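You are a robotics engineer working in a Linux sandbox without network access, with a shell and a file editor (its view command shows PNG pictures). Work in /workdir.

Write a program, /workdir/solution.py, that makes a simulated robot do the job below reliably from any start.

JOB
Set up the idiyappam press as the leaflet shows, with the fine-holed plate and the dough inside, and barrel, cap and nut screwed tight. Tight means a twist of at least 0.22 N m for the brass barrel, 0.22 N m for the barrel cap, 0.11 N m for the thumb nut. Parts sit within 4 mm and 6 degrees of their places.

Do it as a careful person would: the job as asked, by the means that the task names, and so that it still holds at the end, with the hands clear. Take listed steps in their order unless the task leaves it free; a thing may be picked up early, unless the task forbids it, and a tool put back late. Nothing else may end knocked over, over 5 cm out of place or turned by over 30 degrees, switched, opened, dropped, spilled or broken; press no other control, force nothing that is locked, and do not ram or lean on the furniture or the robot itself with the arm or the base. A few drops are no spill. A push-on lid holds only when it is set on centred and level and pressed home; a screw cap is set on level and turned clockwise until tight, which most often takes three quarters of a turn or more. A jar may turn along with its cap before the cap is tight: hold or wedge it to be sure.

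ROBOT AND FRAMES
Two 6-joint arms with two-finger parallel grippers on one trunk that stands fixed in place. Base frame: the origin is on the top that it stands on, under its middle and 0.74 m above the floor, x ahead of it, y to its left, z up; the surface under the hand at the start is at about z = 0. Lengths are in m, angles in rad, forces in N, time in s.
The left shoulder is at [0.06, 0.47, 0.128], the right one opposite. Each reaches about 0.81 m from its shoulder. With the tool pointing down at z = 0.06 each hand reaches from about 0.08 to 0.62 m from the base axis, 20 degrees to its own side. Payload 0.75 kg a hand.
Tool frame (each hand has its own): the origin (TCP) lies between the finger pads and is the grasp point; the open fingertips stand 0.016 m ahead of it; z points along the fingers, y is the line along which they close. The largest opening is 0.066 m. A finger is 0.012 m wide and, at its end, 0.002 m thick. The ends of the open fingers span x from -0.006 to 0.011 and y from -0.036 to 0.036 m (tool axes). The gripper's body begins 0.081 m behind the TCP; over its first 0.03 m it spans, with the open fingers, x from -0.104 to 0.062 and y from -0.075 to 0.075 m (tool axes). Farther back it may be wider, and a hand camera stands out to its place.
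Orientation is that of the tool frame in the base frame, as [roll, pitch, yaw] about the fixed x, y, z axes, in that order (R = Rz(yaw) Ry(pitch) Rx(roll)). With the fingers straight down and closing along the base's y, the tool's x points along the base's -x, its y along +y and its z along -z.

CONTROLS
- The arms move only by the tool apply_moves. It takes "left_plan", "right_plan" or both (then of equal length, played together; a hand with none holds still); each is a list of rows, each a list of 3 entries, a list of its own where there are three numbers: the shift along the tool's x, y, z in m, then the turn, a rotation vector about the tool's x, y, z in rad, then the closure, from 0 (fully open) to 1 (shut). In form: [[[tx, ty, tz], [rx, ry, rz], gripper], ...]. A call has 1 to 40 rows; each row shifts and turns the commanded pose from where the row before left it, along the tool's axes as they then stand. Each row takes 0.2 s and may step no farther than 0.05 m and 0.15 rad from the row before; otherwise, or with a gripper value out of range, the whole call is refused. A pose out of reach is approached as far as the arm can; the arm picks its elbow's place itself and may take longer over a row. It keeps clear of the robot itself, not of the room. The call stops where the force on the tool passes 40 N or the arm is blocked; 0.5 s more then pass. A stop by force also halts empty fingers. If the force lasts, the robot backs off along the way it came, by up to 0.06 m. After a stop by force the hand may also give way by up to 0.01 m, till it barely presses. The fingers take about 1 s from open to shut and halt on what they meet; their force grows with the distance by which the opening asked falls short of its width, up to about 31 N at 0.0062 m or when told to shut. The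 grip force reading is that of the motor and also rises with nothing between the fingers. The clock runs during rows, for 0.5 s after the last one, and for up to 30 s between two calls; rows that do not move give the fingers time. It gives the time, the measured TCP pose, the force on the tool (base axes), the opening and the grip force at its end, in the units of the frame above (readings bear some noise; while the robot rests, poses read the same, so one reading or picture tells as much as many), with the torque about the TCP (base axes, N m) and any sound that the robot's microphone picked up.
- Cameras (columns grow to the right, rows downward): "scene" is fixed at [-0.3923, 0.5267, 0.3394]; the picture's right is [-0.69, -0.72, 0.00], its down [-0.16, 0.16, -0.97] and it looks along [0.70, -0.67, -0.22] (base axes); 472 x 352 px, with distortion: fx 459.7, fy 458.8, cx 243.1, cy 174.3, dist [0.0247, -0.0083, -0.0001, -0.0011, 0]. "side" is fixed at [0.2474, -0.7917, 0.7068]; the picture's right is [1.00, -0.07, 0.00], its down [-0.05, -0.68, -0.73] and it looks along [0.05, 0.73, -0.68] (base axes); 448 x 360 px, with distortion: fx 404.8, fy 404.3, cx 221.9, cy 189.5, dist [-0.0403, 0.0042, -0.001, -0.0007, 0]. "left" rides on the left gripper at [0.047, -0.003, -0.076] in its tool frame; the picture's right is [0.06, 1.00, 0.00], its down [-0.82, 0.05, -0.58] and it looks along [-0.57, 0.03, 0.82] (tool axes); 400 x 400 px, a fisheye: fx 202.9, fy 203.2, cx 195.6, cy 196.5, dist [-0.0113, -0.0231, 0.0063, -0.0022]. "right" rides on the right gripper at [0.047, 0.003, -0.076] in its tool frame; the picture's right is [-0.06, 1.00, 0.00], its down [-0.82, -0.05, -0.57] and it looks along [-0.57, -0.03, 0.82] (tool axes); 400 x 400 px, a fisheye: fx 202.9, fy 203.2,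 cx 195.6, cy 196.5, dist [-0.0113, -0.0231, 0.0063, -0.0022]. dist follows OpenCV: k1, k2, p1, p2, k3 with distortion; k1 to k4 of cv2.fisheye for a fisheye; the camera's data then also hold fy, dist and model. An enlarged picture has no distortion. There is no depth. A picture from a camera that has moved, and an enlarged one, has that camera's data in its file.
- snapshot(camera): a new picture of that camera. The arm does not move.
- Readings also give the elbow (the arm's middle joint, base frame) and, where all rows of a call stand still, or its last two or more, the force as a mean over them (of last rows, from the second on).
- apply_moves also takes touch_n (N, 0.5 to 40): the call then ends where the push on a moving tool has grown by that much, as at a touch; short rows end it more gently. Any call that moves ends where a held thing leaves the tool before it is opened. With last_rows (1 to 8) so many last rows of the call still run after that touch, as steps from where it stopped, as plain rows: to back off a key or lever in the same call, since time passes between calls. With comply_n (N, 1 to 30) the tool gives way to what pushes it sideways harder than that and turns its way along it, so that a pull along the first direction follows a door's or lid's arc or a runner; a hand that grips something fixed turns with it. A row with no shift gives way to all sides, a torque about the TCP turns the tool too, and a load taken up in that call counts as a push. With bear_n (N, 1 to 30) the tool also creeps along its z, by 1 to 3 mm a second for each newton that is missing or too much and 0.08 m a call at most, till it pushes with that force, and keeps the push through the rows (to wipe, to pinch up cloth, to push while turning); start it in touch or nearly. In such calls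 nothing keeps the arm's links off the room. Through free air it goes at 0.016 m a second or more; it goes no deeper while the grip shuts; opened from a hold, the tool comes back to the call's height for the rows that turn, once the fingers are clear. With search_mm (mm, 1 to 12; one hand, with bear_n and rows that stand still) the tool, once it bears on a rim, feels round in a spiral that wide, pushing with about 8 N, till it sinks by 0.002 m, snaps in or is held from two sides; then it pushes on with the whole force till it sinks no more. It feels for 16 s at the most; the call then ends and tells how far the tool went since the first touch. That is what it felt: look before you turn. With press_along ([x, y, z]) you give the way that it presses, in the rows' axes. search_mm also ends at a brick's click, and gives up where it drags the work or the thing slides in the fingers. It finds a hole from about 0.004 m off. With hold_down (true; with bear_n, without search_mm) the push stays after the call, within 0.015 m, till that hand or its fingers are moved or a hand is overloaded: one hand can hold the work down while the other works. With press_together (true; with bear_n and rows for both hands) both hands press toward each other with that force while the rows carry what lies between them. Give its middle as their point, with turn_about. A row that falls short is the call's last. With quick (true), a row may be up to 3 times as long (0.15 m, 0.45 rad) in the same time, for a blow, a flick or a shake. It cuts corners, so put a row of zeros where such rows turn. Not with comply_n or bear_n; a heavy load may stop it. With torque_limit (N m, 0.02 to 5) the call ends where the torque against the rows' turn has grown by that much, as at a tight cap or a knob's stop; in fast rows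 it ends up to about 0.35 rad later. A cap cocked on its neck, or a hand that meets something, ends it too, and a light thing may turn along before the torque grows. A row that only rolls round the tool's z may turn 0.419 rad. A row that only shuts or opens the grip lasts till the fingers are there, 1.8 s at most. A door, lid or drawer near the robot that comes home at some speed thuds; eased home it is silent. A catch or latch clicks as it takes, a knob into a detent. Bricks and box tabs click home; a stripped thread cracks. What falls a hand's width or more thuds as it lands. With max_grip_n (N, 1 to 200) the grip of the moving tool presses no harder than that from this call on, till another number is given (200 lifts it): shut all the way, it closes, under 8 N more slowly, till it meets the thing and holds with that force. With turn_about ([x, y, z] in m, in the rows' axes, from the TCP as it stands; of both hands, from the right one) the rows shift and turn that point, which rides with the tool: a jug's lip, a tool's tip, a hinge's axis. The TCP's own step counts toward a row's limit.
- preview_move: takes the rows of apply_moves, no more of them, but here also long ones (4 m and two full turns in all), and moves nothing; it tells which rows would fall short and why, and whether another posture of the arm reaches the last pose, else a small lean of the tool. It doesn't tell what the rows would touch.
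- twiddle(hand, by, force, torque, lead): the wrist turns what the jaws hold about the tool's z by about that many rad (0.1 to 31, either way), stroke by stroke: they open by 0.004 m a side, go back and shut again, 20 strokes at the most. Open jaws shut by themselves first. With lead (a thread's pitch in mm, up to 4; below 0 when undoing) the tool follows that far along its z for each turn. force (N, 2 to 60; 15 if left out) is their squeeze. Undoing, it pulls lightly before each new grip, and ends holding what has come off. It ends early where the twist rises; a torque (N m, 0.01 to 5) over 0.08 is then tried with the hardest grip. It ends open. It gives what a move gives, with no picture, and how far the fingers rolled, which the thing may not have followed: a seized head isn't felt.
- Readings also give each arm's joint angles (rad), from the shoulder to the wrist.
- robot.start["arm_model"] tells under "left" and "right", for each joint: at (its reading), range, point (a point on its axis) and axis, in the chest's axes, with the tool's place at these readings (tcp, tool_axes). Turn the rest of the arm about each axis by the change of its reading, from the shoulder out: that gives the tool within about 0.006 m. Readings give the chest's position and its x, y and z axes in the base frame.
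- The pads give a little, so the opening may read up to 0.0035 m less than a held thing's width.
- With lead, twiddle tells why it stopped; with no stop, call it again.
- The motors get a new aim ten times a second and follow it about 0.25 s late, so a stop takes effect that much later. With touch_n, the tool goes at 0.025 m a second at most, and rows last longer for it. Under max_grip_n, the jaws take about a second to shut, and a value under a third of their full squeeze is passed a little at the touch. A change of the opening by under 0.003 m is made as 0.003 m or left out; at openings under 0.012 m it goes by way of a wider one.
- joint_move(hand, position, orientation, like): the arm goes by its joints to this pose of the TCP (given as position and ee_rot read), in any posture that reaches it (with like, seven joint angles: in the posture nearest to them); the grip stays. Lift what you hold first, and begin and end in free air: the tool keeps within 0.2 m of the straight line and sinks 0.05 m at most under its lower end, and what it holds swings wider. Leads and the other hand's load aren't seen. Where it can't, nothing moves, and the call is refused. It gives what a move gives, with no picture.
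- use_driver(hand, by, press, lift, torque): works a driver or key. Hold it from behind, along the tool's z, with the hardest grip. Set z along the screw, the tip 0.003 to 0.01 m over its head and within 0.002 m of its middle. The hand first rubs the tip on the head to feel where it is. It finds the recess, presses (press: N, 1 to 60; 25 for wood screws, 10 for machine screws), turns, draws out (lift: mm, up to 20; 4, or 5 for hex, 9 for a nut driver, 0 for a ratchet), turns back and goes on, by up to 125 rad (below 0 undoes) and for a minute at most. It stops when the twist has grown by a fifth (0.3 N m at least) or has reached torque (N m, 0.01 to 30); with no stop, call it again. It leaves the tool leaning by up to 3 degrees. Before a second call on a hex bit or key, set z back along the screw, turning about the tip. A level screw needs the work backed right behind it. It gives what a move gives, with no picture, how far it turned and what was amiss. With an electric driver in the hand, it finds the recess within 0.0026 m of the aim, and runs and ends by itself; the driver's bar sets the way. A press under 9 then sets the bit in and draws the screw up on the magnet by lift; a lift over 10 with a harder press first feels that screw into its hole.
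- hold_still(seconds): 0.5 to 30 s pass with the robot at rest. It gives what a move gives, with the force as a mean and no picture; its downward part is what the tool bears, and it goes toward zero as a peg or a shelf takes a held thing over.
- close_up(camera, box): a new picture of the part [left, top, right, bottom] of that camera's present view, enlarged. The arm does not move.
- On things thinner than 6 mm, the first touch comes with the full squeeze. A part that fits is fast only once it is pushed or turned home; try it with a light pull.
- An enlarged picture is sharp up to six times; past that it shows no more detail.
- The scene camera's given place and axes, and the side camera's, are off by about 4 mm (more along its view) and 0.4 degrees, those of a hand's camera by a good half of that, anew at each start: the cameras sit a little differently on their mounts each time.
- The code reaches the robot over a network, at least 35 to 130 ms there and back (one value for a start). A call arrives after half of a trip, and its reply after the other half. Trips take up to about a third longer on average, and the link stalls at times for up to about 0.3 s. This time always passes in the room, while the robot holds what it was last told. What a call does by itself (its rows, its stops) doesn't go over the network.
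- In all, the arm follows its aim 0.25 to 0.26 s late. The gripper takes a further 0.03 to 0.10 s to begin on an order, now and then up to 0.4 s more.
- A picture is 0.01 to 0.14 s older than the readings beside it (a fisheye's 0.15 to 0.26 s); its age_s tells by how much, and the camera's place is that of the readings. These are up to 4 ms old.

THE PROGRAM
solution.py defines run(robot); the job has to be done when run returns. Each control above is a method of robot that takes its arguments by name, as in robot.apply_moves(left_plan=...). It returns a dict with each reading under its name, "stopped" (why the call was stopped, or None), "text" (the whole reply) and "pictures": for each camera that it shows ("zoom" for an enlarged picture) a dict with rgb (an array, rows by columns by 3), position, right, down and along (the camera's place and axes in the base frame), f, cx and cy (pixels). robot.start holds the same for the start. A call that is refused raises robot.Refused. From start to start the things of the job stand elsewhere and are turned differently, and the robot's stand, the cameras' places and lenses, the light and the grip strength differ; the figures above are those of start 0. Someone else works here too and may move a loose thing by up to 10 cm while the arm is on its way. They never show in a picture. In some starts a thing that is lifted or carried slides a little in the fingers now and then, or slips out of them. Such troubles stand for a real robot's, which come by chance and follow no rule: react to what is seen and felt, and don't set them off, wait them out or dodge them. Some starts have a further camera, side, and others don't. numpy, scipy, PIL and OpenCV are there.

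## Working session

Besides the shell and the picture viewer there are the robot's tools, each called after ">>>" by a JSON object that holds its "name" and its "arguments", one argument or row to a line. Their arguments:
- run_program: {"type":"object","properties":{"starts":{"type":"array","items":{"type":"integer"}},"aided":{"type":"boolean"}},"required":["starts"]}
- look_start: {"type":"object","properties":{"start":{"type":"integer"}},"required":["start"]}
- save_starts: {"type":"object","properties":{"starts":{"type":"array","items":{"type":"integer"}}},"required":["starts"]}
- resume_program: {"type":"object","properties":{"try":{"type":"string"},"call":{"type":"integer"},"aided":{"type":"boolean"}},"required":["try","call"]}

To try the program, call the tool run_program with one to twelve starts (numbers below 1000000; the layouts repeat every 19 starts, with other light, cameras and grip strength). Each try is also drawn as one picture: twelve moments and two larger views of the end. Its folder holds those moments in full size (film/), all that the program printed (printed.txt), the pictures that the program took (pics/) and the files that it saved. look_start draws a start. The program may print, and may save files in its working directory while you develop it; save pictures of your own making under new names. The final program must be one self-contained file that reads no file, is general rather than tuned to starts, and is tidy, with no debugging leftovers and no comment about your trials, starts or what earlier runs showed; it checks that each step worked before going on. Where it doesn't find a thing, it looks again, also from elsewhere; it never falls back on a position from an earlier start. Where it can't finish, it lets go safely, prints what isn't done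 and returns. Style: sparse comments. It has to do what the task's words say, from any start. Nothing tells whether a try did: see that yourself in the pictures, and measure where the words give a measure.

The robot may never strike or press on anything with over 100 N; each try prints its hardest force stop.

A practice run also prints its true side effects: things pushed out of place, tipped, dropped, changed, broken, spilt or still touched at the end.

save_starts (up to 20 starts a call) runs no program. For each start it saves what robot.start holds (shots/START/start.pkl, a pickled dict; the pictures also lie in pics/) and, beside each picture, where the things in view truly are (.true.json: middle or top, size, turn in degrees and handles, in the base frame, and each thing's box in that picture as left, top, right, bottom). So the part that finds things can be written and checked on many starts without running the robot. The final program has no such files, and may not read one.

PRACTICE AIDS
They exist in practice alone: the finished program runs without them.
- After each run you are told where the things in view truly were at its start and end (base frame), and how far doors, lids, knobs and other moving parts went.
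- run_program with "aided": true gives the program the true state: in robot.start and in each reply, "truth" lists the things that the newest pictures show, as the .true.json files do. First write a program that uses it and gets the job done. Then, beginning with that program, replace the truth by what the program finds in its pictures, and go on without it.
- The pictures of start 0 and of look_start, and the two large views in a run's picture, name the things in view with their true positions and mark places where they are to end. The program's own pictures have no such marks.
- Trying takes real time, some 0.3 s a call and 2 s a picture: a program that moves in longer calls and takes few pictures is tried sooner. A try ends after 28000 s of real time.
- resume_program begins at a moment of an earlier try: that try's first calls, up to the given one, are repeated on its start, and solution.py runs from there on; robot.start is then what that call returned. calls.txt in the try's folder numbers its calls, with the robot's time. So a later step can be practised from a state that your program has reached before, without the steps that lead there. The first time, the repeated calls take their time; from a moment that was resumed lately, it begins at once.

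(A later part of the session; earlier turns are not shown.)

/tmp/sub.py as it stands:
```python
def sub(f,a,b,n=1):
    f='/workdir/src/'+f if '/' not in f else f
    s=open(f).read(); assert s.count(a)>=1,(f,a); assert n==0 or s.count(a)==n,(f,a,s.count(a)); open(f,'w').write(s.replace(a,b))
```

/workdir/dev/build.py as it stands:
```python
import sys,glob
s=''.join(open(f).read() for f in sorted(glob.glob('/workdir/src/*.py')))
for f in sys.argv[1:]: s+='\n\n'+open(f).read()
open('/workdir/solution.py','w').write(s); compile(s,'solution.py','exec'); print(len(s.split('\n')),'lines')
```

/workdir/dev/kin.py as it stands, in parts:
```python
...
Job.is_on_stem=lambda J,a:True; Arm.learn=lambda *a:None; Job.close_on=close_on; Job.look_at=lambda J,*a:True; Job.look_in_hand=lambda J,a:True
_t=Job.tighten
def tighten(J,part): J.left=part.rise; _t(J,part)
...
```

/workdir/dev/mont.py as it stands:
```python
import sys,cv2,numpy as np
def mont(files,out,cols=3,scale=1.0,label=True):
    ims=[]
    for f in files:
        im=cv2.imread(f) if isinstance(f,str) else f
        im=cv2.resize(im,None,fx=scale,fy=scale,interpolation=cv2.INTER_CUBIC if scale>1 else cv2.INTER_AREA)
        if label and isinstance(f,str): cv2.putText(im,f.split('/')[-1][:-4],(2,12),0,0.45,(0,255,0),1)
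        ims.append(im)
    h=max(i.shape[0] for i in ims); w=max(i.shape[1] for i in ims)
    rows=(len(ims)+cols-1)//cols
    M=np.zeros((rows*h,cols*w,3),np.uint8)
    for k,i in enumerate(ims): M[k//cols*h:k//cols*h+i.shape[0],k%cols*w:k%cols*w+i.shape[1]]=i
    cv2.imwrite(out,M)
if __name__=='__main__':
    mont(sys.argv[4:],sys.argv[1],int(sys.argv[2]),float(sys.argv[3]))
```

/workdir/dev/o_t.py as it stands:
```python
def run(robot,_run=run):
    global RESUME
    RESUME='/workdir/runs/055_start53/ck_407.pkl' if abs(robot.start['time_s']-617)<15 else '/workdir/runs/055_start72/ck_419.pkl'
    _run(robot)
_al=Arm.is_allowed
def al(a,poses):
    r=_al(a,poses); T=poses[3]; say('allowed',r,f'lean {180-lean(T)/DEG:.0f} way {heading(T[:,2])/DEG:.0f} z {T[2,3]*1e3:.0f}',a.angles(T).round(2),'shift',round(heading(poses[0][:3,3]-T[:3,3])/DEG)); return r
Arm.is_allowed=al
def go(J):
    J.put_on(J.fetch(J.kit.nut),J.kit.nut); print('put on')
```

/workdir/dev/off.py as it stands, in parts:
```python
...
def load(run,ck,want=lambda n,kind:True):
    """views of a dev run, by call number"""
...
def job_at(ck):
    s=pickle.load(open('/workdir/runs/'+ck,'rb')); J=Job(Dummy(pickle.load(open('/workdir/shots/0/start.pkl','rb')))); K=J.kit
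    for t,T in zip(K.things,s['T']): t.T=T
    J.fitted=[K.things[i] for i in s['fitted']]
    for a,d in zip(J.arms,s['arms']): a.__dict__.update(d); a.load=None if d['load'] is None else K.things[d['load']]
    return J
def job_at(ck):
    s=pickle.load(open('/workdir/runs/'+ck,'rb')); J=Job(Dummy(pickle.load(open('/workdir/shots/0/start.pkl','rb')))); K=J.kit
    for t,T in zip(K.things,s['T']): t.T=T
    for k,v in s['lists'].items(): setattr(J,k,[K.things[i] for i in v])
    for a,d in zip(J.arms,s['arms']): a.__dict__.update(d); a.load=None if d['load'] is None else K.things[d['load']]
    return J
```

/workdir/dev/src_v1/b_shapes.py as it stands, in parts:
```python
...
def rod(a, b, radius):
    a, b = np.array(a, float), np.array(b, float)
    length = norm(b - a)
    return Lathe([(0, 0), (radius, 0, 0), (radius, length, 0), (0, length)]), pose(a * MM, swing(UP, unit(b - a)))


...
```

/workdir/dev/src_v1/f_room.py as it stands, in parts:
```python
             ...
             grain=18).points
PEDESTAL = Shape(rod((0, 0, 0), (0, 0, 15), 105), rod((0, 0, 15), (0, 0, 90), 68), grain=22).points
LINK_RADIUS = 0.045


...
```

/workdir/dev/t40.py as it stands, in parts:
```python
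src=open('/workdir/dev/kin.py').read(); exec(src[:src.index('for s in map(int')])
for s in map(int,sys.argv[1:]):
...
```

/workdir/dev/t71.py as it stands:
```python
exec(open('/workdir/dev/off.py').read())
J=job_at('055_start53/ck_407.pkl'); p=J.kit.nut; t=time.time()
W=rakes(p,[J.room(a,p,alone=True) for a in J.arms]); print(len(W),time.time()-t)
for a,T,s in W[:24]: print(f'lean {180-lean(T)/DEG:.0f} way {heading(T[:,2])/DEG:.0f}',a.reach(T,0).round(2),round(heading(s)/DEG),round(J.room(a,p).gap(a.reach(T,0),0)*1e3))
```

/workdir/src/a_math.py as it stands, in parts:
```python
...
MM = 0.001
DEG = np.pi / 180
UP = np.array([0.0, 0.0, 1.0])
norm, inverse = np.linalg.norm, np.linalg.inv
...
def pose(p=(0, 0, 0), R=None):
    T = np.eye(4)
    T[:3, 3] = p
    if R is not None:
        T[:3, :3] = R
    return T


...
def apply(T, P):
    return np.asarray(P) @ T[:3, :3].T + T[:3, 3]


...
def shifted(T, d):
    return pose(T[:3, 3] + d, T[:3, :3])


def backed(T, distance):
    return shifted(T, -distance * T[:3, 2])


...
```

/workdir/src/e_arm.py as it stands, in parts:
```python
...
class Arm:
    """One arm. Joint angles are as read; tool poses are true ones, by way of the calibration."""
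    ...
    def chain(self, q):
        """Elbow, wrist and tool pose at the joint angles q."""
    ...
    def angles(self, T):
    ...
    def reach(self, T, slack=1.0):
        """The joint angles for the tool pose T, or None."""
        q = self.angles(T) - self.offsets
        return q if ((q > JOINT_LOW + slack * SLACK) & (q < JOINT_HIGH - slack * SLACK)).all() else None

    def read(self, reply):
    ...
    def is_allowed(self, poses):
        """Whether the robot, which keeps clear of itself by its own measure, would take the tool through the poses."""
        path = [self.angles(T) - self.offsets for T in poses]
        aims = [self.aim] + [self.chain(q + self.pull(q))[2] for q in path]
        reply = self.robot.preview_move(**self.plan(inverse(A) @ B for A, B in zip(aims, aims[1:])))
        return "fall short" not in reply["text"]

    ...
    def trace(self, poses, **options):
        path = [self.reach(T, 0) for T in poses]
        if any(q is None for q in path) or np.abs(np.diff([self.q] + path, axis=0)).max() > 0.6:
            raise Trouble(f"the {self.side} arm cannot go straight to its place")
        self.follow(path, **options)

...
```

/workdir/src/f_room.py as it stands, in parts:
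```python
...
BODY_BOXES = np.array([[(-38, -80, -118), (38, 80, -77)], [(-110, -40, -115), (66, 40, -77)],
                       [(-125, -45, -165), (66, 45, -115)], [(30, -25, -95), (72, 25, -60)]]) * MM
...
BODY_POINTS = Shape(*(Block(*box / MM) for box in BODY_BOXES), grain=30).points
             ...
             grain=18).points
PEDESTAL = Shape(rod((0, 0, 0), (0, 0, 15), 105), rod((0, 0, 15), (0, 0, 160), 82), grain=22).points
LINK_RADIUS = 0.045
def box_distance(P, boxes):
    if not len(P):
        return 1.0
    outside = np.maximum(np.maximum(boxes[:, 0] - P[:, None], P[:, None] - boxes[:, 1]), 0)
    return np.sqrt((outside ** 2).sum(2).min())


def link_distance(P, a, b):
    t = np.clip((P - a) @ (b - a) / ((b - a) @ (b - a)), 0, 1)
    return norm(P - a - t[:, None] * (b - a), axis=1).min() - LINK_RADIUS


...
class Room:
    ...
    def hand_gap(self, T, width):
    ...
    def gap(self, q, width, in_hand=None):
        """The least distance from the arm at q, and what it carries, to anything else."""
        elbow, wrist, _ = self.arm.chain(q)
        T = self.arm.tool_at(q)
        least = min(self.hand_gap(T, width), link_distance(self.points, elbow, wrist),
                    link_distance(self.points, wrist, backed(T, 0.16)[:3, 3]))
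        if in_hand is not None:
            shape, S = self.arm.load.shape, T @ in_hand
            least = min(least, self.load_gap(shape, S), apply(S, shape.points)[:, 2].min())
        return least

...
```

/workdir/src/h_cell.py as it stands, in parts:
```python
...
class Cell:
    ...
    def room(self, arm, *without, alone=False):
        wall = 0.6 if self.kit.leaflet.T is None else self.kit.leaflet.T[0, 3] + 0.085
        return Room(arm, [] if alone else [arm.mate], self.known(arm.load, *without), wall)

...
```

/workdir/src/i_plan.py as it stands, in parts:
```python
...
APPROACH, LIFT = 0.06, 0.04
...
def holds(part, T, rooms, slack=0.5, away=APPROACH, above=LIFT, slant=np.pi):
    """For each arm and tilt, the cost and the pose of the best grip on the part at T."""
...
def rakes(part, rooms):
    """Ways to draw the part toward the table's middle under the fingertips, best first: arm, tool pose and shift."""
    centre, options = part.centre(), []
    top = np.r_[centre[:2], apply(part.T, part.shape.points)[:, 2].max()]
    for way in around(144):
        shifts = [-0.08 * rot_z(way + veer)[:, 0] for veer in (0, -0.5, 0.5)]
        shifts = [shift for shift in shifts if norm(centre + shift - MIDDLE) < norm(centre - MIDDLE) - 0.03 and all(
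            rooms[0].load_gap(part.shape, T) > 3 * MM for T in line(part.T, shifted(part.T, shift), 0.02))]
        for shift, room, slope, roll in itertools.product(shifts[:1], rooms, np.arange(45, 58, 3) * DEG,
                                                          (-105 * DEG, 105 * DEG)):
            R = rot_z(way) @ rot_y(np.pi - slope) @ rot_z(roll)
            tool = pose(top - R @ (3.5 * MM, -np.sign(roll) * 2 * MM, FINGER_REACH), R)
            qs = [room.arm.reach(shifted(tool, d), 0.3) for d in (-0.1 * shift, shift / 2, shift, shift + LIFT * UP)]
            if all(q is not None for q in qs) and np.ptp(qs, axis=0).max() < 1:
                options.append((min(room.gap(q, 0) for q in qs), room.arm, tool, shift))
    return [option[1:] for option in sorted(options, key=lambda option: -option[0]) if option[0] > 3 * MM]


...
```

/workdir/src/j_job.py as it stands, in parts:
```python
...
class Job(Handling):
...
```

```bash
cd /workdir && grep -v "allowed False" runs/066_start53/log.txt | cut -c1-170 | head -70
```

```text
 407  618  hop none
 407  618  draw_out nut (.,.)
 411  647   fit nut q0.67 d [-1.4 -3.7  0.7 -0.4 -0.5 -0.2] at [  -2.6 -355.9    0.7] L0.7 err [ 2.7  0.2 -0.1]
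 421  647   allowed True lean 54 way -140 z 23 [ 1.32  0.17  2.55  0.51  1.31 -1.06] shift 37
 424  657   fit nut q0.73 d [ 0.3 -0.2 -0.  -0.2 -0.1 -0.4] at [  -2.3 -356.1    0.7] L0.9 err [ 3.  -0.  -0.1]
 426  661   fit nut q0.64 d [ 0.1 -0.1 -0.5 -0.4 -0.  -1.6] at [  -2.2 -356.3    0.2] L1.2 err [ 3.1 -0.1 -0.6]
 428  662   fit nut q0.69 d [-0.2 -0.3 -0.2 -0.5 -0.2 -1.2] at [  -2.4 -356.6    0. ] L1.7 err [ 2.9 -0.3 -0.8]
 432  670  hop nut right tilt 30 None
 432  670  pick right nut [ 7 5 17]L150
 435  676   fit nut q0.66 d [ 0.2  0.4  0.8 -0.1  0.1 -0. ] at [  55.9 -309.3    0.8] L0.2 err [3.3 0.7 0. ]
 437  678   fit nut q0.66 d [ 0.3  0.1  0.5 -0.1  0.2 -0.1] at [  56.2 -309.2    1.3] L0.4 err [3.6 0.8 0.5]
 439  680   fit nut q0.67 d [-0.  -0.2 -0.1 -0.  -0.   0.1] at [  56.1 -309.4    1.2] L0.3 err [3.6 0.7 0.4]
 439  680   close_on right nut
 440  682   -> close_on  w27.2
 442  683   fit nut q0.59 d [-0.4 -0.5 -0.   0.1 -0.2  0. ] at [  55.4 -311.3   40.3] L0.4 err [2.8 0.7 0.5]
 442  683  put_on right nut
 444  689   fit nut q0.60 d [ 0.1 -0.   0.1  0.2 -0.2  0.3] at [186.7 -80.6 237.9] L0.4 err [-1.3  2.   1.1]
 445  689   fit stand q0.69 d [-0.4 -1.5  0.7 -0.1 -0.1 -0.1] at [185.6 -29.    0.7] L0.2 err [-0.4  2.1  1.2]
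 446  689   fit handle q0.82 d [ 0.1  0.2 -0.7  0.1  0.   0.1] at [185.2 -28.3 199.1] L0.1 err [-0.8  1.7  0.1]
 448  693   fit nut q0.64 d [ 0.1 -0.   0.  -0.1 -0.4  0.4] at [185.  -28.6 238.1] L0.6 err [-2.   2.1  1.3]
 448  693   lower right [185 -28 231]L0
 450  696   -> lower True left [ 1.1  0.5  0.3  0.1 -0.1 -0. ]
 451  696   entry [ 0.2 -0.1 15.6  0.1 -0.1 -0. ]
 451  696   insert right nut [185 -28 215]L0
 451  696    lower right [185 -28 221]L0
 454  700    -> lower True left [ 0.5  0.9 -0.4 -0.2  0.1  0. ]
 454  700    is_on_stem right
 455  700     fit nut q0.64 d [ 0.1 -0.   0.   0.  -0.3  0.3] at [185.7 -27.4 220.2] L0.3 err [-1.3  2.2  1.4]
 456  700     fit handle q0.83 d [ 0.1  1.1 -1.9  0.   0.9  0.1] at [185.3 -27.2 197.2] L0.8 err [-1.6  2.9  1.2]
 456  700    -> is_on_stem True 
 456  700   -> insert True 
 458  704   is_seated right nut 0.005
 459  704    fit stand q0.72 d [-0.6  0.2  0.3 -0.2 -0.  -0.3] at [185.  -28.8   0.3] L0.2 err [-1.   2.3  0.8]
 460  704    fit handle q0.81 d [-0.7  0.5 -2.9 -0.   0.   0.4] at [184.2 -27.8 196.4] L0.2 err [-1.8  2.3  0.4]
 461  704    fit nut q0.71 d [-0.1 -0.   0.8  2.1  1.6  0. ] at [184.  -27.8 218.8] L2.7 err [-1.7  2.5  0.9]
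 461  704   -> is_seated True 
```

```bash
cd /workdir && cat > /tmp/e1.py <<'EOF'
exec(open('/tmp/sub.py').read())
sub('e_arm.py','''        path = [self.angles(T) - self.offsets for T in poses]
        aims =''','''        path = [self.reach(T, 0) for T in poses]
        if any(q is None for q in path):
            return False
        aims =''')
EOF
python3 /tmp/e1.py; python3 dev/build.py dev/o_dev.py dev/o_t.py
python3 - <<'EOF'
s=open('/workdir/dev/kin.py').read()
if 'is_allowed' not in s:
    s=s.replace("_t=Job.tighten","""Arm.is_allowed=lambda a,P:True; Arm.close_up=lambda *a:None
def find(J,v,t): t.T=shifted(t.T,[0.058,0.047,0]); return True
Job.find=find
_t=Job.tighten""")
    open('/workdir/dev/kin.py','w').write(s)
EOF
(OMP_NUM_THREADS=1 python3 dev/kin.py 0 1 2 3 4 5 6 7 8 9 > /tmp/k1.txt 2>&1 &); OMP_NUM_THREADS=1 python3 dev/kin.py 10 11 12 13 14 15 16 17 18 > /tmp/k2.txt 2>&1; sleep 30; cat /tmp/k1.txt /tmp/k2.txt | cut -c1-330
```

```text
2140 lines
0 moved 0 t527 n229 cpu8 fine: l15 v1.0 barr: l60 v1.0 doug: l30 v0.8 plun: r0 v1.0 cap: r0 v1.0 hand: r0 v1.0 nut: r0 v1.0 [plun 250 cam-1 sl-0.00 st0.0] turn-90 [hand 250 cam+1 sl-0.00 st0.0] turn9 handle -0
1 moved 0 t575 n249 cpu26 fine: l0 v1.0 barr: l60 v1.0 doug: l0 v1.0 plun: l0 v1.0 cap: r0>(0.22,-0.04,0) l0 v1.0 hand: r0>(0.37,0.00,0) l0 v1.0 nut: r30 v1.0 [plun 120 cam-1 sl-0.00 st0.1] turn90 [hand 120 cam+1 sl-0.00 st0.0] turn13 handle 0
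2 moved 0 t529 n229 cpu8 fine: l15 v1.0 barr: r60 v1.0 doug: l30 v0.8 plun: r0 v1.0 cap: r0 v1.0 hand: r0 v1.0 nut: r0 v1.0 [plun 250 cam+1 sl0.08 st0.0] turn-90 [hand 250 cam+1 sl-0.00 st0.0] turn-3 handle -0
3 moved 16 t590 n259 cpu22 fine: l0 v1.0 barr: r45 v1.0 doug: l0 v1.0 plun: r30 v0.9 cap: r0>(0.34,0.00,0) l0 v1.0 hand: r0>(0.32,0.03,0) l0 v1.0 nut: r15 v1.0 [plun 130 cam-1 sl-0.00 st0.1] turn-80 [hand 120 cam+1 sl-0.00 st0.1] turn20 handle -0
4 moved 0 t560 n250 cpu22 fine: l0 v1.0 barr: l15 v0.8 doug: l0 v1.0 plun: r15 v1.0 cap: r15>(0.39,0.04,0) l0 v1.0 hand: r0>(0.37,0.00,0) l0 v0.8 nut: r30 v1.0 [plun 120 cam+1 sl0.08 st0.0] turn-90 [hand 120 cam+1 sl-0.00 st0.0] turn-11 handle 0
5 moved 0 t558 n248 cpu20 fine: l0 v1.0 barr: l105>(0.22,0.14,97) l60 v1.0 doug: l15 v1.0 plun: r15 v1.0 cap: r15>(0.31,-0.02,0) l0 v1.0 hand: r0 v1.0 nut: r15 v1.0 [plun 130 cam-1 sl-0.00 st0.1] turn-80 [hand 120 cam+1 sl-0.00 st0.1] turn6 handle 0
6 moved 0 t539 n229 cpu7 fine: l15 v1.0 barr: l60 v1.0 doug: l30 v0.8 plun: r0 v1.0 cap: r0 v1.0 hand: r0 v1.0 nut: r0 v1.0 [plun 240 cam-1 sl-0.00 st0.0] turn90 [hand 240 cam+1 sl-0.00 st0.0] turn-27 handle 0
7 moved 21 t571 n248 cpu18 fine: l15 v1.0 barr: l60 v1.0 doug: l15 v1.0 plun: r0 v1.0 cap: r15>(0.27,-0.19,0) r0 v1.0 hand: r0 v1.0 nut: r15 v1.0 [plun 230 cam-1 sl-0.00 st0.0] turn80 [hand 240 cam+1 sl-0.00 st0.0] turn-23 handle 0
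8 moved 28 t597 n266 cpu33 fine: l0 v1.0 barr: l105>(0.27,0.17,97) l60 v1.0 doug: l0 v1.0 plun: r15 v1.0 cap: l15>(0.36,0.12,0) l0 v1.0 hand: r30>(0.43,0.04,0) l0 v0.8 nut: r15 v0.6 [plun 120 cam-1 sl-0.00 st0.0] turn-90 [hand 120 cam+1 sl-0.00 st0.0] turn-18 handle 0
9 moved 21 t590 n260 cpu23 fine: l0 v1.0 barr: r60 v1.0 doug: l0 v1.0 plun: r15 v1.0 cap: r0>(0.30,-0.03,0) l0 v1.0 hand: r0>(0.30,0.00,0) l0 v1.0 nut: r30 v1.0 [plun 130 cam-1 sl-0.00 st0.0] turn-80 [hand 120 cam+1 sl-0.00 st0.0] turn16 handle 0
10 moved 0 t570 n243 cpu20 fine: l15 v1.0 barr: l120>(0.16,0.20,97) l60 v0.9 doug: l30 v0.8 plun: r30 v1.0 cap: r30>(0.37,-0.28,0) r0 v1.0 hand: r0 v1.0 nut: r0 v1.0 [plun 240 cam-1 sl-0.00 st0.1] turn80 [hand 250 cam+1 sl-0.00 st0.0] turn8 handle 0
11 moved 0 t588 n257 cpu24 fine: l0 v1.0 barr: l105>(0.22,0.18,97) l60 v1.0 doug: l0 v1.0 plun: r15 v1.0 cap: r15>(0.35,0.04,0) l0 v1.0 hand: r0>(0.34,0.00,0) l0 v1.0 nut: r15 v1.0 [plun 130 cam-1 sl-0.00 st0.0] turn-80 [hand 120 cam+1 sl-0.00 st0.0] turn17 handle 0
12 moved 0 t543 n232 cpu8 fine: l15 v0.6 barr: l60 v1.0 doug: l30 v0.8 plun: r0 v1.0 cap: r0 v1.0 hand: r0 v1.0 nut: r15 v1.0 [plun 250 cam-1 sl-0.00 st0.1] turn90 [hand 250 cam+1 sl-0.00 st0.0] turn-21 handle 0
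13 moved 0 t536 n229 cpu8 fine: l0 v1.0 barr: l60 v0.9 doug: l15 v1.0 plun: r0 v1.0 cap: r0 v1.0 hand: r0 v0.8 nut: r0 v1.0 [plun 240 cam-1 sl-0.00 st0.0] turn90 [hand 240 cam+1 sl-0.00 st0.0] turn14 handle 0
14 moved 31 t586 n258 cpu25 fine: l0 v1.0 barr: l60 v0.8 doug: l0 v1.0 plun: r15 v1.0 cap: r30>(0.41,0.07,0) l0 v1.0 hand: r15>(0.41,0.03,0) l0 v0.2 nut: r30 v1.0 [plun 120 cam-1 sl-0.00 st0.0] turn-80 [hand 110 cam+1 sl-0.00 st0.0] turn16 handle 0
15 moved 0 t570 n247 cpu34 fine: l15 v1.0 barr: l60 v1.0 doug: l15 v1.0 plun: r0 v1.0 cap: r15>(0.19,-0.18,0) r0 v1.0 hand: r0 v1.0 nut: RAKE r30 v1.0 [plun 230 cam-1 sl-0.00 st0.1] turn80 [hand 240 cam+1 sl-0.00 st0.0] turn15 handle 0
16 moved 16 t577 n244 cpu13 fine: l15 v1.0 barr: l60 v0.9 doug: l30 v0.9 plun: r0 v1.0 cap: r0 v1.0 hand: r30>(0.23,-0.17,0) r0 v1.0 nut: r0 v1.0 [plun 250 cam-1 sl-0.00 st0.0] turn-90 [hand 250 cam+1 sl-0.00 st0.0] turn7 handle 0
17 moved 0 t592 n250 cpu23 fine: l0 v1.0 barr: l60 v1.0 doug: l0 v1.0 plun: r30 v0.9 cap: r0>(0.26,-0.06,0) l0 v1.0 hand: r0>(0.27,-0.05,0) l0 v1.0 nut: r30 v1.0 [plun 110 cam-1 sl-0.00 st0.1] turn-80 [hand 100 cam+1 sl-0.00 st0.0] turn24 handle 0
18 moved 75 t607 n262 cpu31 fine: l0>(0.24,0.01,0) r0 v1.0 barr: l105>(0.25,0.09,97) r60 v1.0 doug: l30 v0.9 plun: r15 v1.0 cap: r0 v1.0 hand: r0 v1.0 nut: r0 v1.0 [plun 260 cam-1 sl-0.00 st0.1] turn-90 [hand 260 cam+1 sl-0.00 st0.0] turn15 handle 0
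```

>>> {"name": "resume_program", "arguments": {
  "try": "055_start72",
  "call": 419,
  "aided": true
}}

```text
start 72: the program ran to its end; ended at 716 s after 29 calls; force stops 0; side effects: none; picture: runs/067_start72/film.png
truly, at the start (base frame, m): press stand middle [0.186, -0.031, 0.036], turned 105.0 degrees; fine-holed plate middle [0.292, 0.232, 0.026], turned -105.0 degrees; dough roll middle [0.102, 0.309, 0.027], turned -110.0 degrees; brass plunger middle [0.185, -0.215, 0.053], turned 27.0 degrees; cross handle middle [0.258, -0.302, 0.008], turned 99.0 degrees; brass barrel middle [0.124, 0.122, 0.029], turned -6.0 degrees; barrel cap middle [0.08, -0.259, 0.012], turned -73.0 degrees; thumb nut middle [-0.005, -0.356, 0.01], turned 56.0 degrees; slotted plate middle [0.272, 0.154, 0.026], turned -75.0 degrees; leaflet middle [0.495, -0.085, 0.133], turned -92.0 degrees; plate rest middle [0.292, 0.232, 0.011], turned -105.0 degrees; star plate middle [0.313, 0.309, 0.026], turned -105.0 degrees; steel saucer middle [0.102, 0.309, 0.006], turned -110.0 degrees
truly, at the end (base frame, m): press stand middle [0.186, -0.03, 0.036], turned 104.0 degrees; fine-holed plate middle [0.186, -0.03, 0.072], turned 15.0 degrees; dough roll middle [0.186, -0.03, 0.099], turned -27.0 degrees; brass plunger middle [0.187, -0.03, 0.173], turned 59.0 degrees; cross handle middle [0.186, -0.03, 0.207], turned 150.0 degrees; brass barrel middle [0.186, -0.03, 0.1], turned -133.0 degrees; barrel cap middle [0.186, -0.03, 0.14], turned -54.0 degrees; thumb nut middle [0.054, -0.309, 0.01], turned 52.0 degrees; star plate middle [0.313, 0.309, 0.026], turned -105.0 degrees; steel canister middle [0.54, 0.57, 0.068], turned -76.0 degrees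; plate rest middle [0.292, 0.232, 0.011], turned -105.0 degrees; steel saucer middle [0.102, 0.309, 0.006], turned -110.0 degrees; slotted plate middle [0.272, 0.154, 0.026], turned -75.0 degrees
o(JOB)
    ~~^^^^^
  File "solution.py", line 2139, in go
    J.put_on(J.fetch(J.kit.nut),J.kit.nut); print('put on')
             ~~~~~~~^^^^^^^^^^^
  File "solution.py", line 1705, in fetch
    self.pick(arm, part, G)
    ~~~~~~~~~^^^^^^^^^^^^^^
  File "solution.py", line 2077, in f
    try: r=g(*a,**k)
           ~^^^^^^^^
  File "solution.py", line 1536, in pick
    self.approach(arm, part, G, part.away if on_press else APPROACH, part.opening)
    ~~~~~~~~~~~~~^^^^^^^^^^^^^^^^^^^^^^^^^^^^^^^^^^^^^^^^^^^^^^^^^^^^^^^^^^^^^^^^^
  File "solution.py", line 1524, in approach
    arm.slide(backed(part.T @ G, distance), rest=2)
    ~~~~~~~~~^^^^^^^^^^^^^^^^^^^^^^^^^^^^^^^^^^^^^^
  File "solution.py", line 710, in slide
    self.trace(line(self.tool, T, step), **options)
    ~~~~~~~~~~^^^^^^^^^^^^^^^^^^^^^^^^^^^^^^^^^^^^^
  File "solution.py", line 2106, in _tr
    else: _trace(a,poses,**k)
          ~~~~~~^^^^^^^^^^^^^
  File "solution.py", line 707, in trace
    self.follow(path, **options)
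    ~~~~~~~~~~~^^^^^^^^^^^^^^^^^
  File "solution.py", line 683, in follow
    raise Trouble(f"the {self.side} arm was stopped on its way")
<run_path>.Trouble: the right arm was stopped on its way
```

```bash
cd /workdir && grep -v "allowed False" runs/067_start72/log.txt | cut -c1-170 | head -20
```

```text
 419  654  hop none
 419  654  draw_out nut (.,.)
 423  682   fit nut q0.65 d [-3.9 -5.8  1.  -0.2 -0.4 -0.1] at [  -2.8 -356.3    1. ] L0.4 err [ 2.6 -0.3  0.2]
 431  682   allowed True lean 54 way -140 z 24 [ 1.32  0.17  2.55  0.51  1.31 -1.06] shift 37
 434  692   fit nut q0.69 d [ 0.2  0.4 -0.7 -0.3 -0.2 -0.7] at [  -2.6 -355.9    0.3] L0.8 err [ 2.8  0.1 -0.5]
 436  696   fit nut q0.68 d [ 0.3 -0.4 -0.3 -0.4 -0.1 -1.2] at [  -2.3 -356.3   -0. ] L1.2 err [ 3.  -0.2 -0.8]
 438  698   fit nut q0.68 d [-0.1  0.   0.5 -0.4 -0.  -1.4] at [  -2.4 -356.3    0.5] L1.5 err [ 2.9 -0.1 -0.3]
 442  706  hop nut right tilt 15 None
 442  706  pick right nut [ 6 1 19]L165
 445  713   fit nut q0.71 d [ 0.6  0.4  0.8  0.  -0.   0. ] at [  57.2 -308.4    0.8] L0.0 err [3.6 0.6 0. ]
 447  715   fit nut q0.75 d [ 0.3 -0.1  0.3  0.  -0.1 -0. ] at [  57.4 -308.5    1.1] L0.1 err [3.8 0.5 0.3]
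 448  716   !! right hand out of reach, approached as far as the arm can: row 2 (row 2: the arm would meet the robot's body; short by 0.012 m and 0.0 rad) | right joints 
 448  716   x the right arm was stopped on its way
```

```bash
cd /workdir && cat > dev/t72.py <<'EOF'
exec(open('/workdir/dev/off.py').read())
J=job_at('055_start53/ck_407.pkl'); a=J.arms[1]
def show(tag,r):
    s='right'; R=Rotation.from_euler("xyz",r[s+"_ee_rot"]).as_matrix(); T=pose(r[s+'_position'],R); q=a.angles(T); e,w,_=a.chain(q)
    H=apply(T,BODY_POINTS); d=norm((H-a.shoulder)[:,:2],axis=1); i=d.argmin()
    dd=[link_distance(p[None],a.shoulder,e)+LINK_RADIUS for p in H]; j=np.argmin(dd)
    d3=norm(H-a.shoulder,axis=1); k=d3.argmin()
    print(tag,q.round(2),(T[:3,3]*1e3).round(),'axis',round(d[i]*1e3),(BODY_POINTS[i]*1e3).round(),'z',round(H[i,2]*1e3),'| upper arm',round(dd[j]*1e3),(BODY_POINTS[j]*1e3).round(),'| sh',round(d3[k]*1e3),'shoulder in tool',(apply(inverse(T),a.shoulder)*1e3).round())
for run,calls in(('063_start53',(505,507)),('066_start53',(436,438,441)),('067_start72',(444,446,448)),('055_start53',(413,454,490))):
    for n,k,r in pickle.load(open(f'/workdir/runs/{run}/log.pkl','rb')):
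        if r['call'] in calls and n=='apply_moves': show(f"{run} {r['call']} {'X' if 'body' in r['text'] else ' '}",r)
EOF
python3 dev/t72.py; python3 dev/mont.py /tmp/m.png 2 1 runs/067_start72/film/$(ls runs/067_start72/film | tail -n 1) runs/067_start72/film/$(ls runs/067_start72/film | tail -n 2 | head -n 1); ls runs/067_start72/film
```

```text
063_start53 505   [ 1.18 -0.38  2.66  0.28  0.99  1.06] [  76. -311.   41.] axis 81 [ 38. -80. -98.] z 146 | upper arm 81 [ 38. -80. -77.] | sh 81 shoulder in tool [  29. -161.  -80.]
063_start53 507 X [ 1.21 -0.31  2.7   0.31  0.88  1.05] [  71. -311.   21.] axis 81 [ 13. -80. -77.] z 100 | upper arm 82 [ 38. -80. -98.] | sh 82 shoulder in tool [  29. -161. -101.]
066_start53 436   [ 1.17 -0.05  2.45  0.27  1.23  0.38] [  75. -305.   38.] axis 125 [ 38. -80. -77.] z 124 | upper arm 123 [ 66. -40. -77.] | sh 125 shoulder in tool [ 140. -125.  -20.]
066_start53 438   [ 1.2  -0.01  2.51  0.3   1.14  0.37] [  66. -312.   18.] axis 114 [ 38. -80. -77.] z 104 | upper arm 117 [ 38. -80. -77.] | sh 117 shoulder in tool [ 140. -125.  -43.]
066_start53 441   [ 1.19 -0.13  2.47  0.28  1.3   0.41] [  65. -314.   56.] axis 113 [ 38. -80. -77.] z 142 | upper arm 112 [ 38. -80. -77.] | sh 114 shoulder in tool [ 120. -123.  -10.]
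067_start72 444   [ 1.21 -0.41  2.54  0.2   1.19  0.82] [  80. -311.   75.] axis 83 [ 38. -80. -77.] z 160 | upper arm 88 [ 38. -80. -77.] | sh 89 shoulder in tool [  77. -147.  -32.]
067_start72 446   [ 1.24 -0.33  2.62  0.23  1.03  0.81] [  72. -312.   41.] axis 80 [ 38. -80. -77.] z 126 | upper arm 80 [ 38. -80. -77.] | sh 80 shoulder in tool [  77. -149.  -67.]
067_start72 448 X [ 1.26 -0.3   2.64  0.24  0.98  0.81] [  70. -313.   31.] axis 79 [ 38. -80. -77.] z 116 | upper arm 80 [ 38. -80. -77.] | sh 80 shoulder in tool [  78. -149.  -78.]
055_start53 413 X [ 1.21 -0.04  2.61  0.53  1.49 -1.24] [  -8. -365.   72.] axis 64 [ 72.  25. -60.] z 124 | upper arm 64 [ 72.  25. -60.] | sh 64 shoulder in tool [125.  48. -31.]
055_start53 454 X [ 1.17  0.05  2.59  0.51  1.45 -1.3 ] [   3. -358.   58.] axis 72 [ 72.  25. -60.] z 110 | upper arm 74 [ 72.  25. -60.] | sh 74 shoulder in tool [124.  67. -28.]
055_start53 490 X [ 1.27  0.03  2.57  0.48  1.48 -1.29] [  -4. -365.   64.] axis 75 [ 72.  25. -60.] z 117 | upper arm 75 [ 72.  25. -60.] | sh 75 shoulder in tool [121.  65. -19.]
00_0s.png
01_29s.png
02_55s.png
03_94s.png
04_125s.png
05_163s.png
06_219s.png
07_280s.png
08_346s.png
09_487s.png
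10_604s.png
11_716s.png
```

```bash
cd /workdir && sed -i 's/rod((0, 0, 15), (0, 0, 160), 82), grain=22)/rod((0, 0, 15), (0, 0, 160), 88), grain=16)/' src/f_room.py && python3 dev/t71.py && cat > dev/t74.py <<'EOF'
exec(open('/workdir/dev/off.py').read())
J=job_at('055_start72/ck_419.pkl'); p=J.kit.nut; a=J.arms[1]
rooms=[J.room(b,p,alone=True) for b in J.arms]
for xy in((57,-308),(63,-302),(50,-314),(40,-322),(30,-330),(20,-338),(10,-346)):
    p.T=pose(np.r_[xy,0]*MM); H=holds(p,p.T,rooms); out=[]
    for (b,tilt),(c,G) in H.items():
        q=b.reach(p.T@G); T=b.chain(q)[2]; out.append(f'tilt {tilt/DEG:.0f} c{c:.1f} axis {norm((apply(T,BODY_POINTS)-b.shoulder)[:,:2],axis=1).min()*1e3:.0f}')
    print(xy,out,len(rakes(p,rooms)))
EOF
python3 dev/t74.py
```

```text
7 1.3749780654907227
lean 51 way -140 [ 1.29  0.12  2.53  0.44  1.33 -1.06] 40 7
lean 51 way -138 [1.29 0.12 2.54 0.4  1.34 1.54] 42 8
lean 54 way -140 [ 1.28  0.17  2.52  0.44  1.36 -1.09] 40 3
lean 54 way -138 [1.28 0.17 2.52 0.41 1.37 1.51] 42 3
lean 54 way -140 [1.25 0.16 2.53 0.42 1.36 1.52] 40 3
lean 54 way -143 [ 1.25  0.16  2.53  0.46  1.35 -1.08] 37 3
lean 51 way -143 [ 1.27  0.11  2.55  0.45  1.32 -1.06] 37 5
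(57, -308) ['tilt 30 c1.8 axis 110', 'tilt -30 c2.1 axis 87', 'tilt 40 c2.2 axis 124', 'tilt -45 c3.1 axis 82'] 164
(63, -302) ['tilt 15 c1.6 axis 85', 'tilt 30 c1.8 axis 118', 'tilt -30 c2.1 axis 95', 'tilt 40 c2.2 axis 133', 'tilt -45 c3.1 axis 90'] 167
(50, -314) ['tilt 30 c1.8 axis 102', 'tilt 40 c2.3 axis 115', 'tilt -30 c2.2 axis 89', 'tilt -45 c3.2 axis 94'] 159Traceback (most recent call last):
  File "/workdir/dev/t74.py", line 7, in <module>
    q=b.reach(p.T@G); T=b.chain(q)[2]; out.append(f'tilt {tilt/DEG:.0f} c{c:.1f} axis {norm((apply(T,BODY_POINTS)-b.shoulder)[:,:2],axis=1).min()*1e3:.0f}')
                        ~~~~~~~^^^
  File "/workdir/src/e_arm.py", line 34, in chain
    base = rot_z(self.sign * q[0])
                             ~^^^
TypeError: 'NoneType' object is not subscriptable
```

```bash
cd /workdir && cat > /tmp/e1.py <<'EOF'
exec(open('/tmp/sub.py').read())
sub('f_room.py','rod((0, 0, 15), (0, 0, 160), 88), grain=16).points\nLINK_RADIUS = 0.045','rod((0, 0, 15), (0, 0, 90), 68), grain=22).points\nCOLUMN = np.arange(-0.1, 0.03, 0.02)[:, None] * UP\nCOLUMN_RADIUS, LINK_RADIUS = 0.086, 0.045  # the robot keeps each hand that far from the axis under its shoulder')
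sub('f_room.py','''        elbow, wrist, _ = self.arm.chain(q)
''','''        elbow, wrist, as_read = self.arm.chain(q)
''')
sub('f_room.py','''                    link_distance(self.points, wrist, backed(T, 0.16)[:3, 3]))
''','''                    link_distance(self.points, wrist, backed(T, 0.16)[:3, 3]),
                    box_distance(apply(inverse(as_read), self.arm.shoulder + COLUMN), BODY_BOXES) - COLUMN_RADIUS)
''')
EOF
python3 /tmp/e1.py; sed -i 's/b.reach(p.T@G)/b.reach(p.T@G,0)/' dev/t74.py; python3 dev/t71.py; python3 dev/t74.py
```

```text
0 1.2289466857910156
(57, -308) ['tilt 30 c1.8 axis 110', 'tilt 40 c2.2 axis 124', 'tilt -30 c2.2 axis 94', 'tilt -45 c3.1 axis 103'] 159
(63, -302) ['tilt 30 c1.8 axis 118', 'tilt -30 c2.1 axis 95', 'tilt 40 c2.2 axis 133', 'tilt 15 c2.2 axis 98', 'tilt -45 c3.1 axis 90'] 160
(50, -314) ['tilt 30 c1.8 axis 102', 'tilt 40 c2.3 axis 115', 'tilt -30 c2.2 axis 89', 'tilt -45 c3.2 axis 94'] 153
(40, -322) ['tilt 30 c1.9 axis 90', 'tilt 40 c2.3 axis 103', 'tilt -45 c3.3 axis 98'] 126
(30, -330) ['tilt 40 c2.3 axis 92', 'tilt -45 c3.3 axis 91'] 86
(20, -338) [] 44
(10, -346) [] 13
```

```bash
cd /workdir && cat > /tmp/e1.py <<'EOF'
exec(open('/tmp/sub.py').read())
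sub('i_plan.py','''            qs = [room.arm.reach(shifted(tool, d), 0.3) for d in (-0.1 * shift, shift / 2, shift, shift + LIFT * UP)]
            if all(q is not None for q in qs) and np.ptp(qs, axis=0).max() < 1:
                options.append((min(room.gap(q, 0) for q in qs), room.arm, tool, shift))
    return [option[1:] for option in sorted(options, key=lambda option: -option[0]) if option[0] > 3 * MM]
''','''            tools = [shifted(tool, d) for d in (-0.1 * shift, shift / 2, shift, shift + LIFT * UP)]
            qs = [room.arm.reach(T, 0.3) for T in tools]
            if all(q is not None for q in qs) and np.ptp(qs, axis=0).max() < 1:
                if min(room.hand_gap(T, 0) for T in tools) > 3 * MM:
                    options.append((-room.gap(qs[0], 0), room.arm, tool, shift))
    return [option[1:] for option in sorted(options, key=lambda option: option[0])]
''')
sub('f_room.py','0.086, 0.045','0.085, 0.045')
EOF
python3 /tmp/e1.py; python3 dev/t71.py | head -14; python3 dev/build.py dev/o_dev.py dev/o_t.py
```

```text
44 0.742851972579956
lean 54 way -138 [1.28 0.17 2.52 0.41 1.37 1.51] 42 3
lean 54 way -140 [ 1.28  0.17  2.52  0.44  1.36 -1.09] 40 3
lean 54 way -140 [1.25 0.16 2.53 0.42 1.36 1.52] 40 3
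lean 54 way -143 [ 1.25  0.16  2.53  0.46  1.35 -1.08] 37 3
lean 51 way -140 [ 1.29  0.12  2.53  0.44  1.33 -1.06] 40 4
lean 51 way -138 [1.29 0.12 2.54 0.4  1.34 1.54] 42 3
lean 54 way -145 [ 1.22  0.15  2.55  0.47  1.34 -1.08] 35 1
lean 51 way -143 [ 1.27  0.11  2.55  0.45  1.32 -1.06] 37 1
lean 54 way -143 [1.22 0.15 2.55 0.44 1.35 1.52] 37 1
lean 51 way -140 [1.27 0.11 2.55 0.42 1.33 1.54] 40 0
lean 51 way -145 [ 1.24  0.1   2.56  0.47  1.31 -1.05] 35 -2
lean 54 way -147 [ 1.2   0.14  2.56  0.49  1.33 -1.08] 32 -2
lean 48 way -143 [ 1.29  0.06  2.57  0.45  1.3  -1.03] 37 -2
2144 lines
```

>>> {"name": "resume_program", "arguments": {
  "try": "055_start72",
  "call": 419,
  "aided": true
}}

```text
start 72: the program ran to its end; ended at 735 s after 58 calls; force stops 0; side effects: none; picture: runs/068_start72/film.png
truly, at the start (base frame, m): press stand middle [0.186, -0.031, 0.036], turned 105.0 degrees; fine-holed plate middle [0.292, 0.232, 0.026], turned -105.0 degrees; dough roll middle [0.102, 0.309, 0.027], turned -110.0 degrees; brass plunger middle [0.185, -0.215, 0.053], turned 27.0 degrees; cross handle middle [0.258, -0.302, 0.008], turned 99.0 degrees; brass barrel middle [0.124, 0.122, 0.029], turned -6.0 degrees; barrel cap middle [0.08, -0.259, 0.012], turned -73.0 degrees; thumb nut middle [-0.005, -0.356, 0.01], turned 56.0 degrees; slotted plate middle [0.272, 0.154, 0.026], turned -75.0 degrees; leaflet middle [0.495, -0.085, 0.133], turned -92.0 degrees; plate rest middle [0.292, 0.232, 0.011], turned -105.0 degrees; star plate middle [0.313, 0.309, 0.026], turned -105.0 degrees; steel saucer middle [0.102, 0.309, 0.006], turned -110.0 degrees
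truly, at the end (base frame, m): press stand middle [0.186, -0.03, 0.036], turned 104.0 degrees; brass plunger middle [0.186, -0.031, 0.171], turned 59.0 degrees; cross handle middle [0.186, -0.031, 0.204], turned 150.0 degrees; brass barrel middle [0.186, -0.03, 0.1], turned -133.0 degrees; barrel cap middle [0.186, -0.03, 0.14], turned -54.0 degrees; thumb nut middle [0.186, -0.031, 0.228], turned -40.0 degrees; star plate middle [0.313, 0.309, 0.026], turned -105.0 degrees; steel canister middle [0.54, 0.57, 0.068], turned -76.0 degrees; slotted plate middle [0.272, 0.154, 0.026], turned -75.0 degrees; leaflet middle [0.495, -0.085, 0.133], turned -92.0 degrees; plate rest middle [0.292, 0.232, 0.011], turned -105.0 degrees; steel saucer middle [0.102, 0.309, 0.006], turned -110.0 degrees
put on
```

```bash
cd /workdir && cat runs/068_start72/log.txt | cut -c1-130 | head -30
```

```text
 419  654  hop none
 419  654  draw_out nut (.,.)
 422  678   fit nut q0.66 d [-4.3 -5.2 -0.1 -0.2 -0.4 -0.3] at [  -3.2 -355.7   -0.1] L0.5 err [ 2.2  0.3 -0.9]
 423  678   allowed False lean 54 way -138 z 23 [1.31 0.17 2.56 0.46 1.31 1.54] shift 42
 424  678   allowed False lean 54 way -140 z 23 [ 1.31  0.17  2.56  0.5   1.3  -1.07] shift 40
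 425  678   allowed False lean 54 way -143 z 23 [ 1.28  0.16  2.57  0.52  1.29 -1.06] shift 37
 426  678   allowed False lean 54 way -140 z 23 [1.28 0.16 2.57 0.48 1.3  1.54] shift 40
 427  678   allowed False lean 51 way -138 z 23 [1.32 0.12 2.58 0.46 1.28 1.56] shift 42
 428  678   allowed False lean 51 way -143 z 23 [ 1.3   0.11  2.59  0.51  1.26 -1.03] shift 37
 429  678   allowed False lean 54 way -145 z 23 [ 1.26  0.15  2.59  0.53  1.28 -1.06] shift 35
 430  678   allowed False lean 54 way -143 z 23 [1.25 0.15 2.59 0.49 1.29 1.54] shift 37
 431  678   allowed False lean 51 way -140 z 23 [1.3  0.11 2.59 0.48 1.27 1.56] shift 40
 432  678   allowed False lean 51 way -145 z 23 [ 1.28  0.1   2.6   0.53  1.26 -1.03] shift 35
 433  678   allowed False lean 48 way -143 z 24 [ 1.32  0.06  2.61  0.51  1.24 -1.  ] shift 37
 434  678   allowed False lean 54 way -147 z 23 [ 1.23  0.14  2.6   0.55  1.27 -1.06] shift 33
 435  678   allowed False lean 54 way -138 z 23 [1.32 0.17 2.55 0.47 1.31 1.54] shift 40
 436  678   allowed True lean 54 way -140 z 23 [ 1.32  0.17  2.55  0.51  1.3  -1.06] shift 37
 439  685   fit nut q0.70 d [ 0.5 -0.3  0.3 -0.4 -0.1 -0.8] at [  -2.7 -356.     0.2] L0.8 err [ 2.6  0.1 -0.6]
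 441  688   fit nut q0.64 d [ 0.3 -0.5 -0.3 -0.4 -0.1 -1.2] at [  -2.4 -356.5   -0.1] L1.2 err [ 2.9 -0.3 -0.9]
 443  690   fit nut q0.67 d [ 0.   0.   0.3 -0.5 -0.1 -1.5] at [  -2.4 -356.4    0.3] L1.6 err [ 2.9 -0.2 -0.6]
 447  698  hop nut right tilt 30 None
 447  698  pick right nut [ 8 3 17]L150
 450  704   fit nut q0.65 d [ 0.2  0.1  0.8 -0.2  0.1 -0. ] at [  56.8 -309.2    0.8] L0.2 err [ 3.2  0.8 -0. ]
 452  706   fit nut q0.71 d [ 0.1 -0.2  0.  -0.5  0.5 -0.4] at [  56.9 -309.4    0.8] L0.9 err [3.4 0.7 0. ]
 454  708   fit nut q0.68 d [ 0.3 -0.1  0.   0.  -0.   0.2] at [  57.2 -309.5    0.8] L0.8 err [3.7 0.6 0. ]
 454  708   close_on right nut
 455  710   -> close_on  w26.8
 457  712   fit nut q0.60 d [ 0.1 -0.4 -0.2  0.  -0.1 -0. ] at [  56.4 -311.    40.5] L1.0 err [2.9 0.1 0.7]
 457  712  put_on right nut
 459  717   fit nut q0.57 d [ 0.1 -0.  -0.   0.3 -0.1  0.2] at [176.8 -79.8 237.9] L0.5 err [-2.1  1.8  1.1]
```

```bash
cd /workdir && rm -rf /tmp/src_bak6 && cp -r src /tmp/src_bak6 && python3 dev/build.py dev/o_dev.py; df -h /workdir | tail -n 1; du -sh runs
```

```text
2132 lines
/dev/vda        252G  4.5G   77G   6% /
2.9G	runs
```

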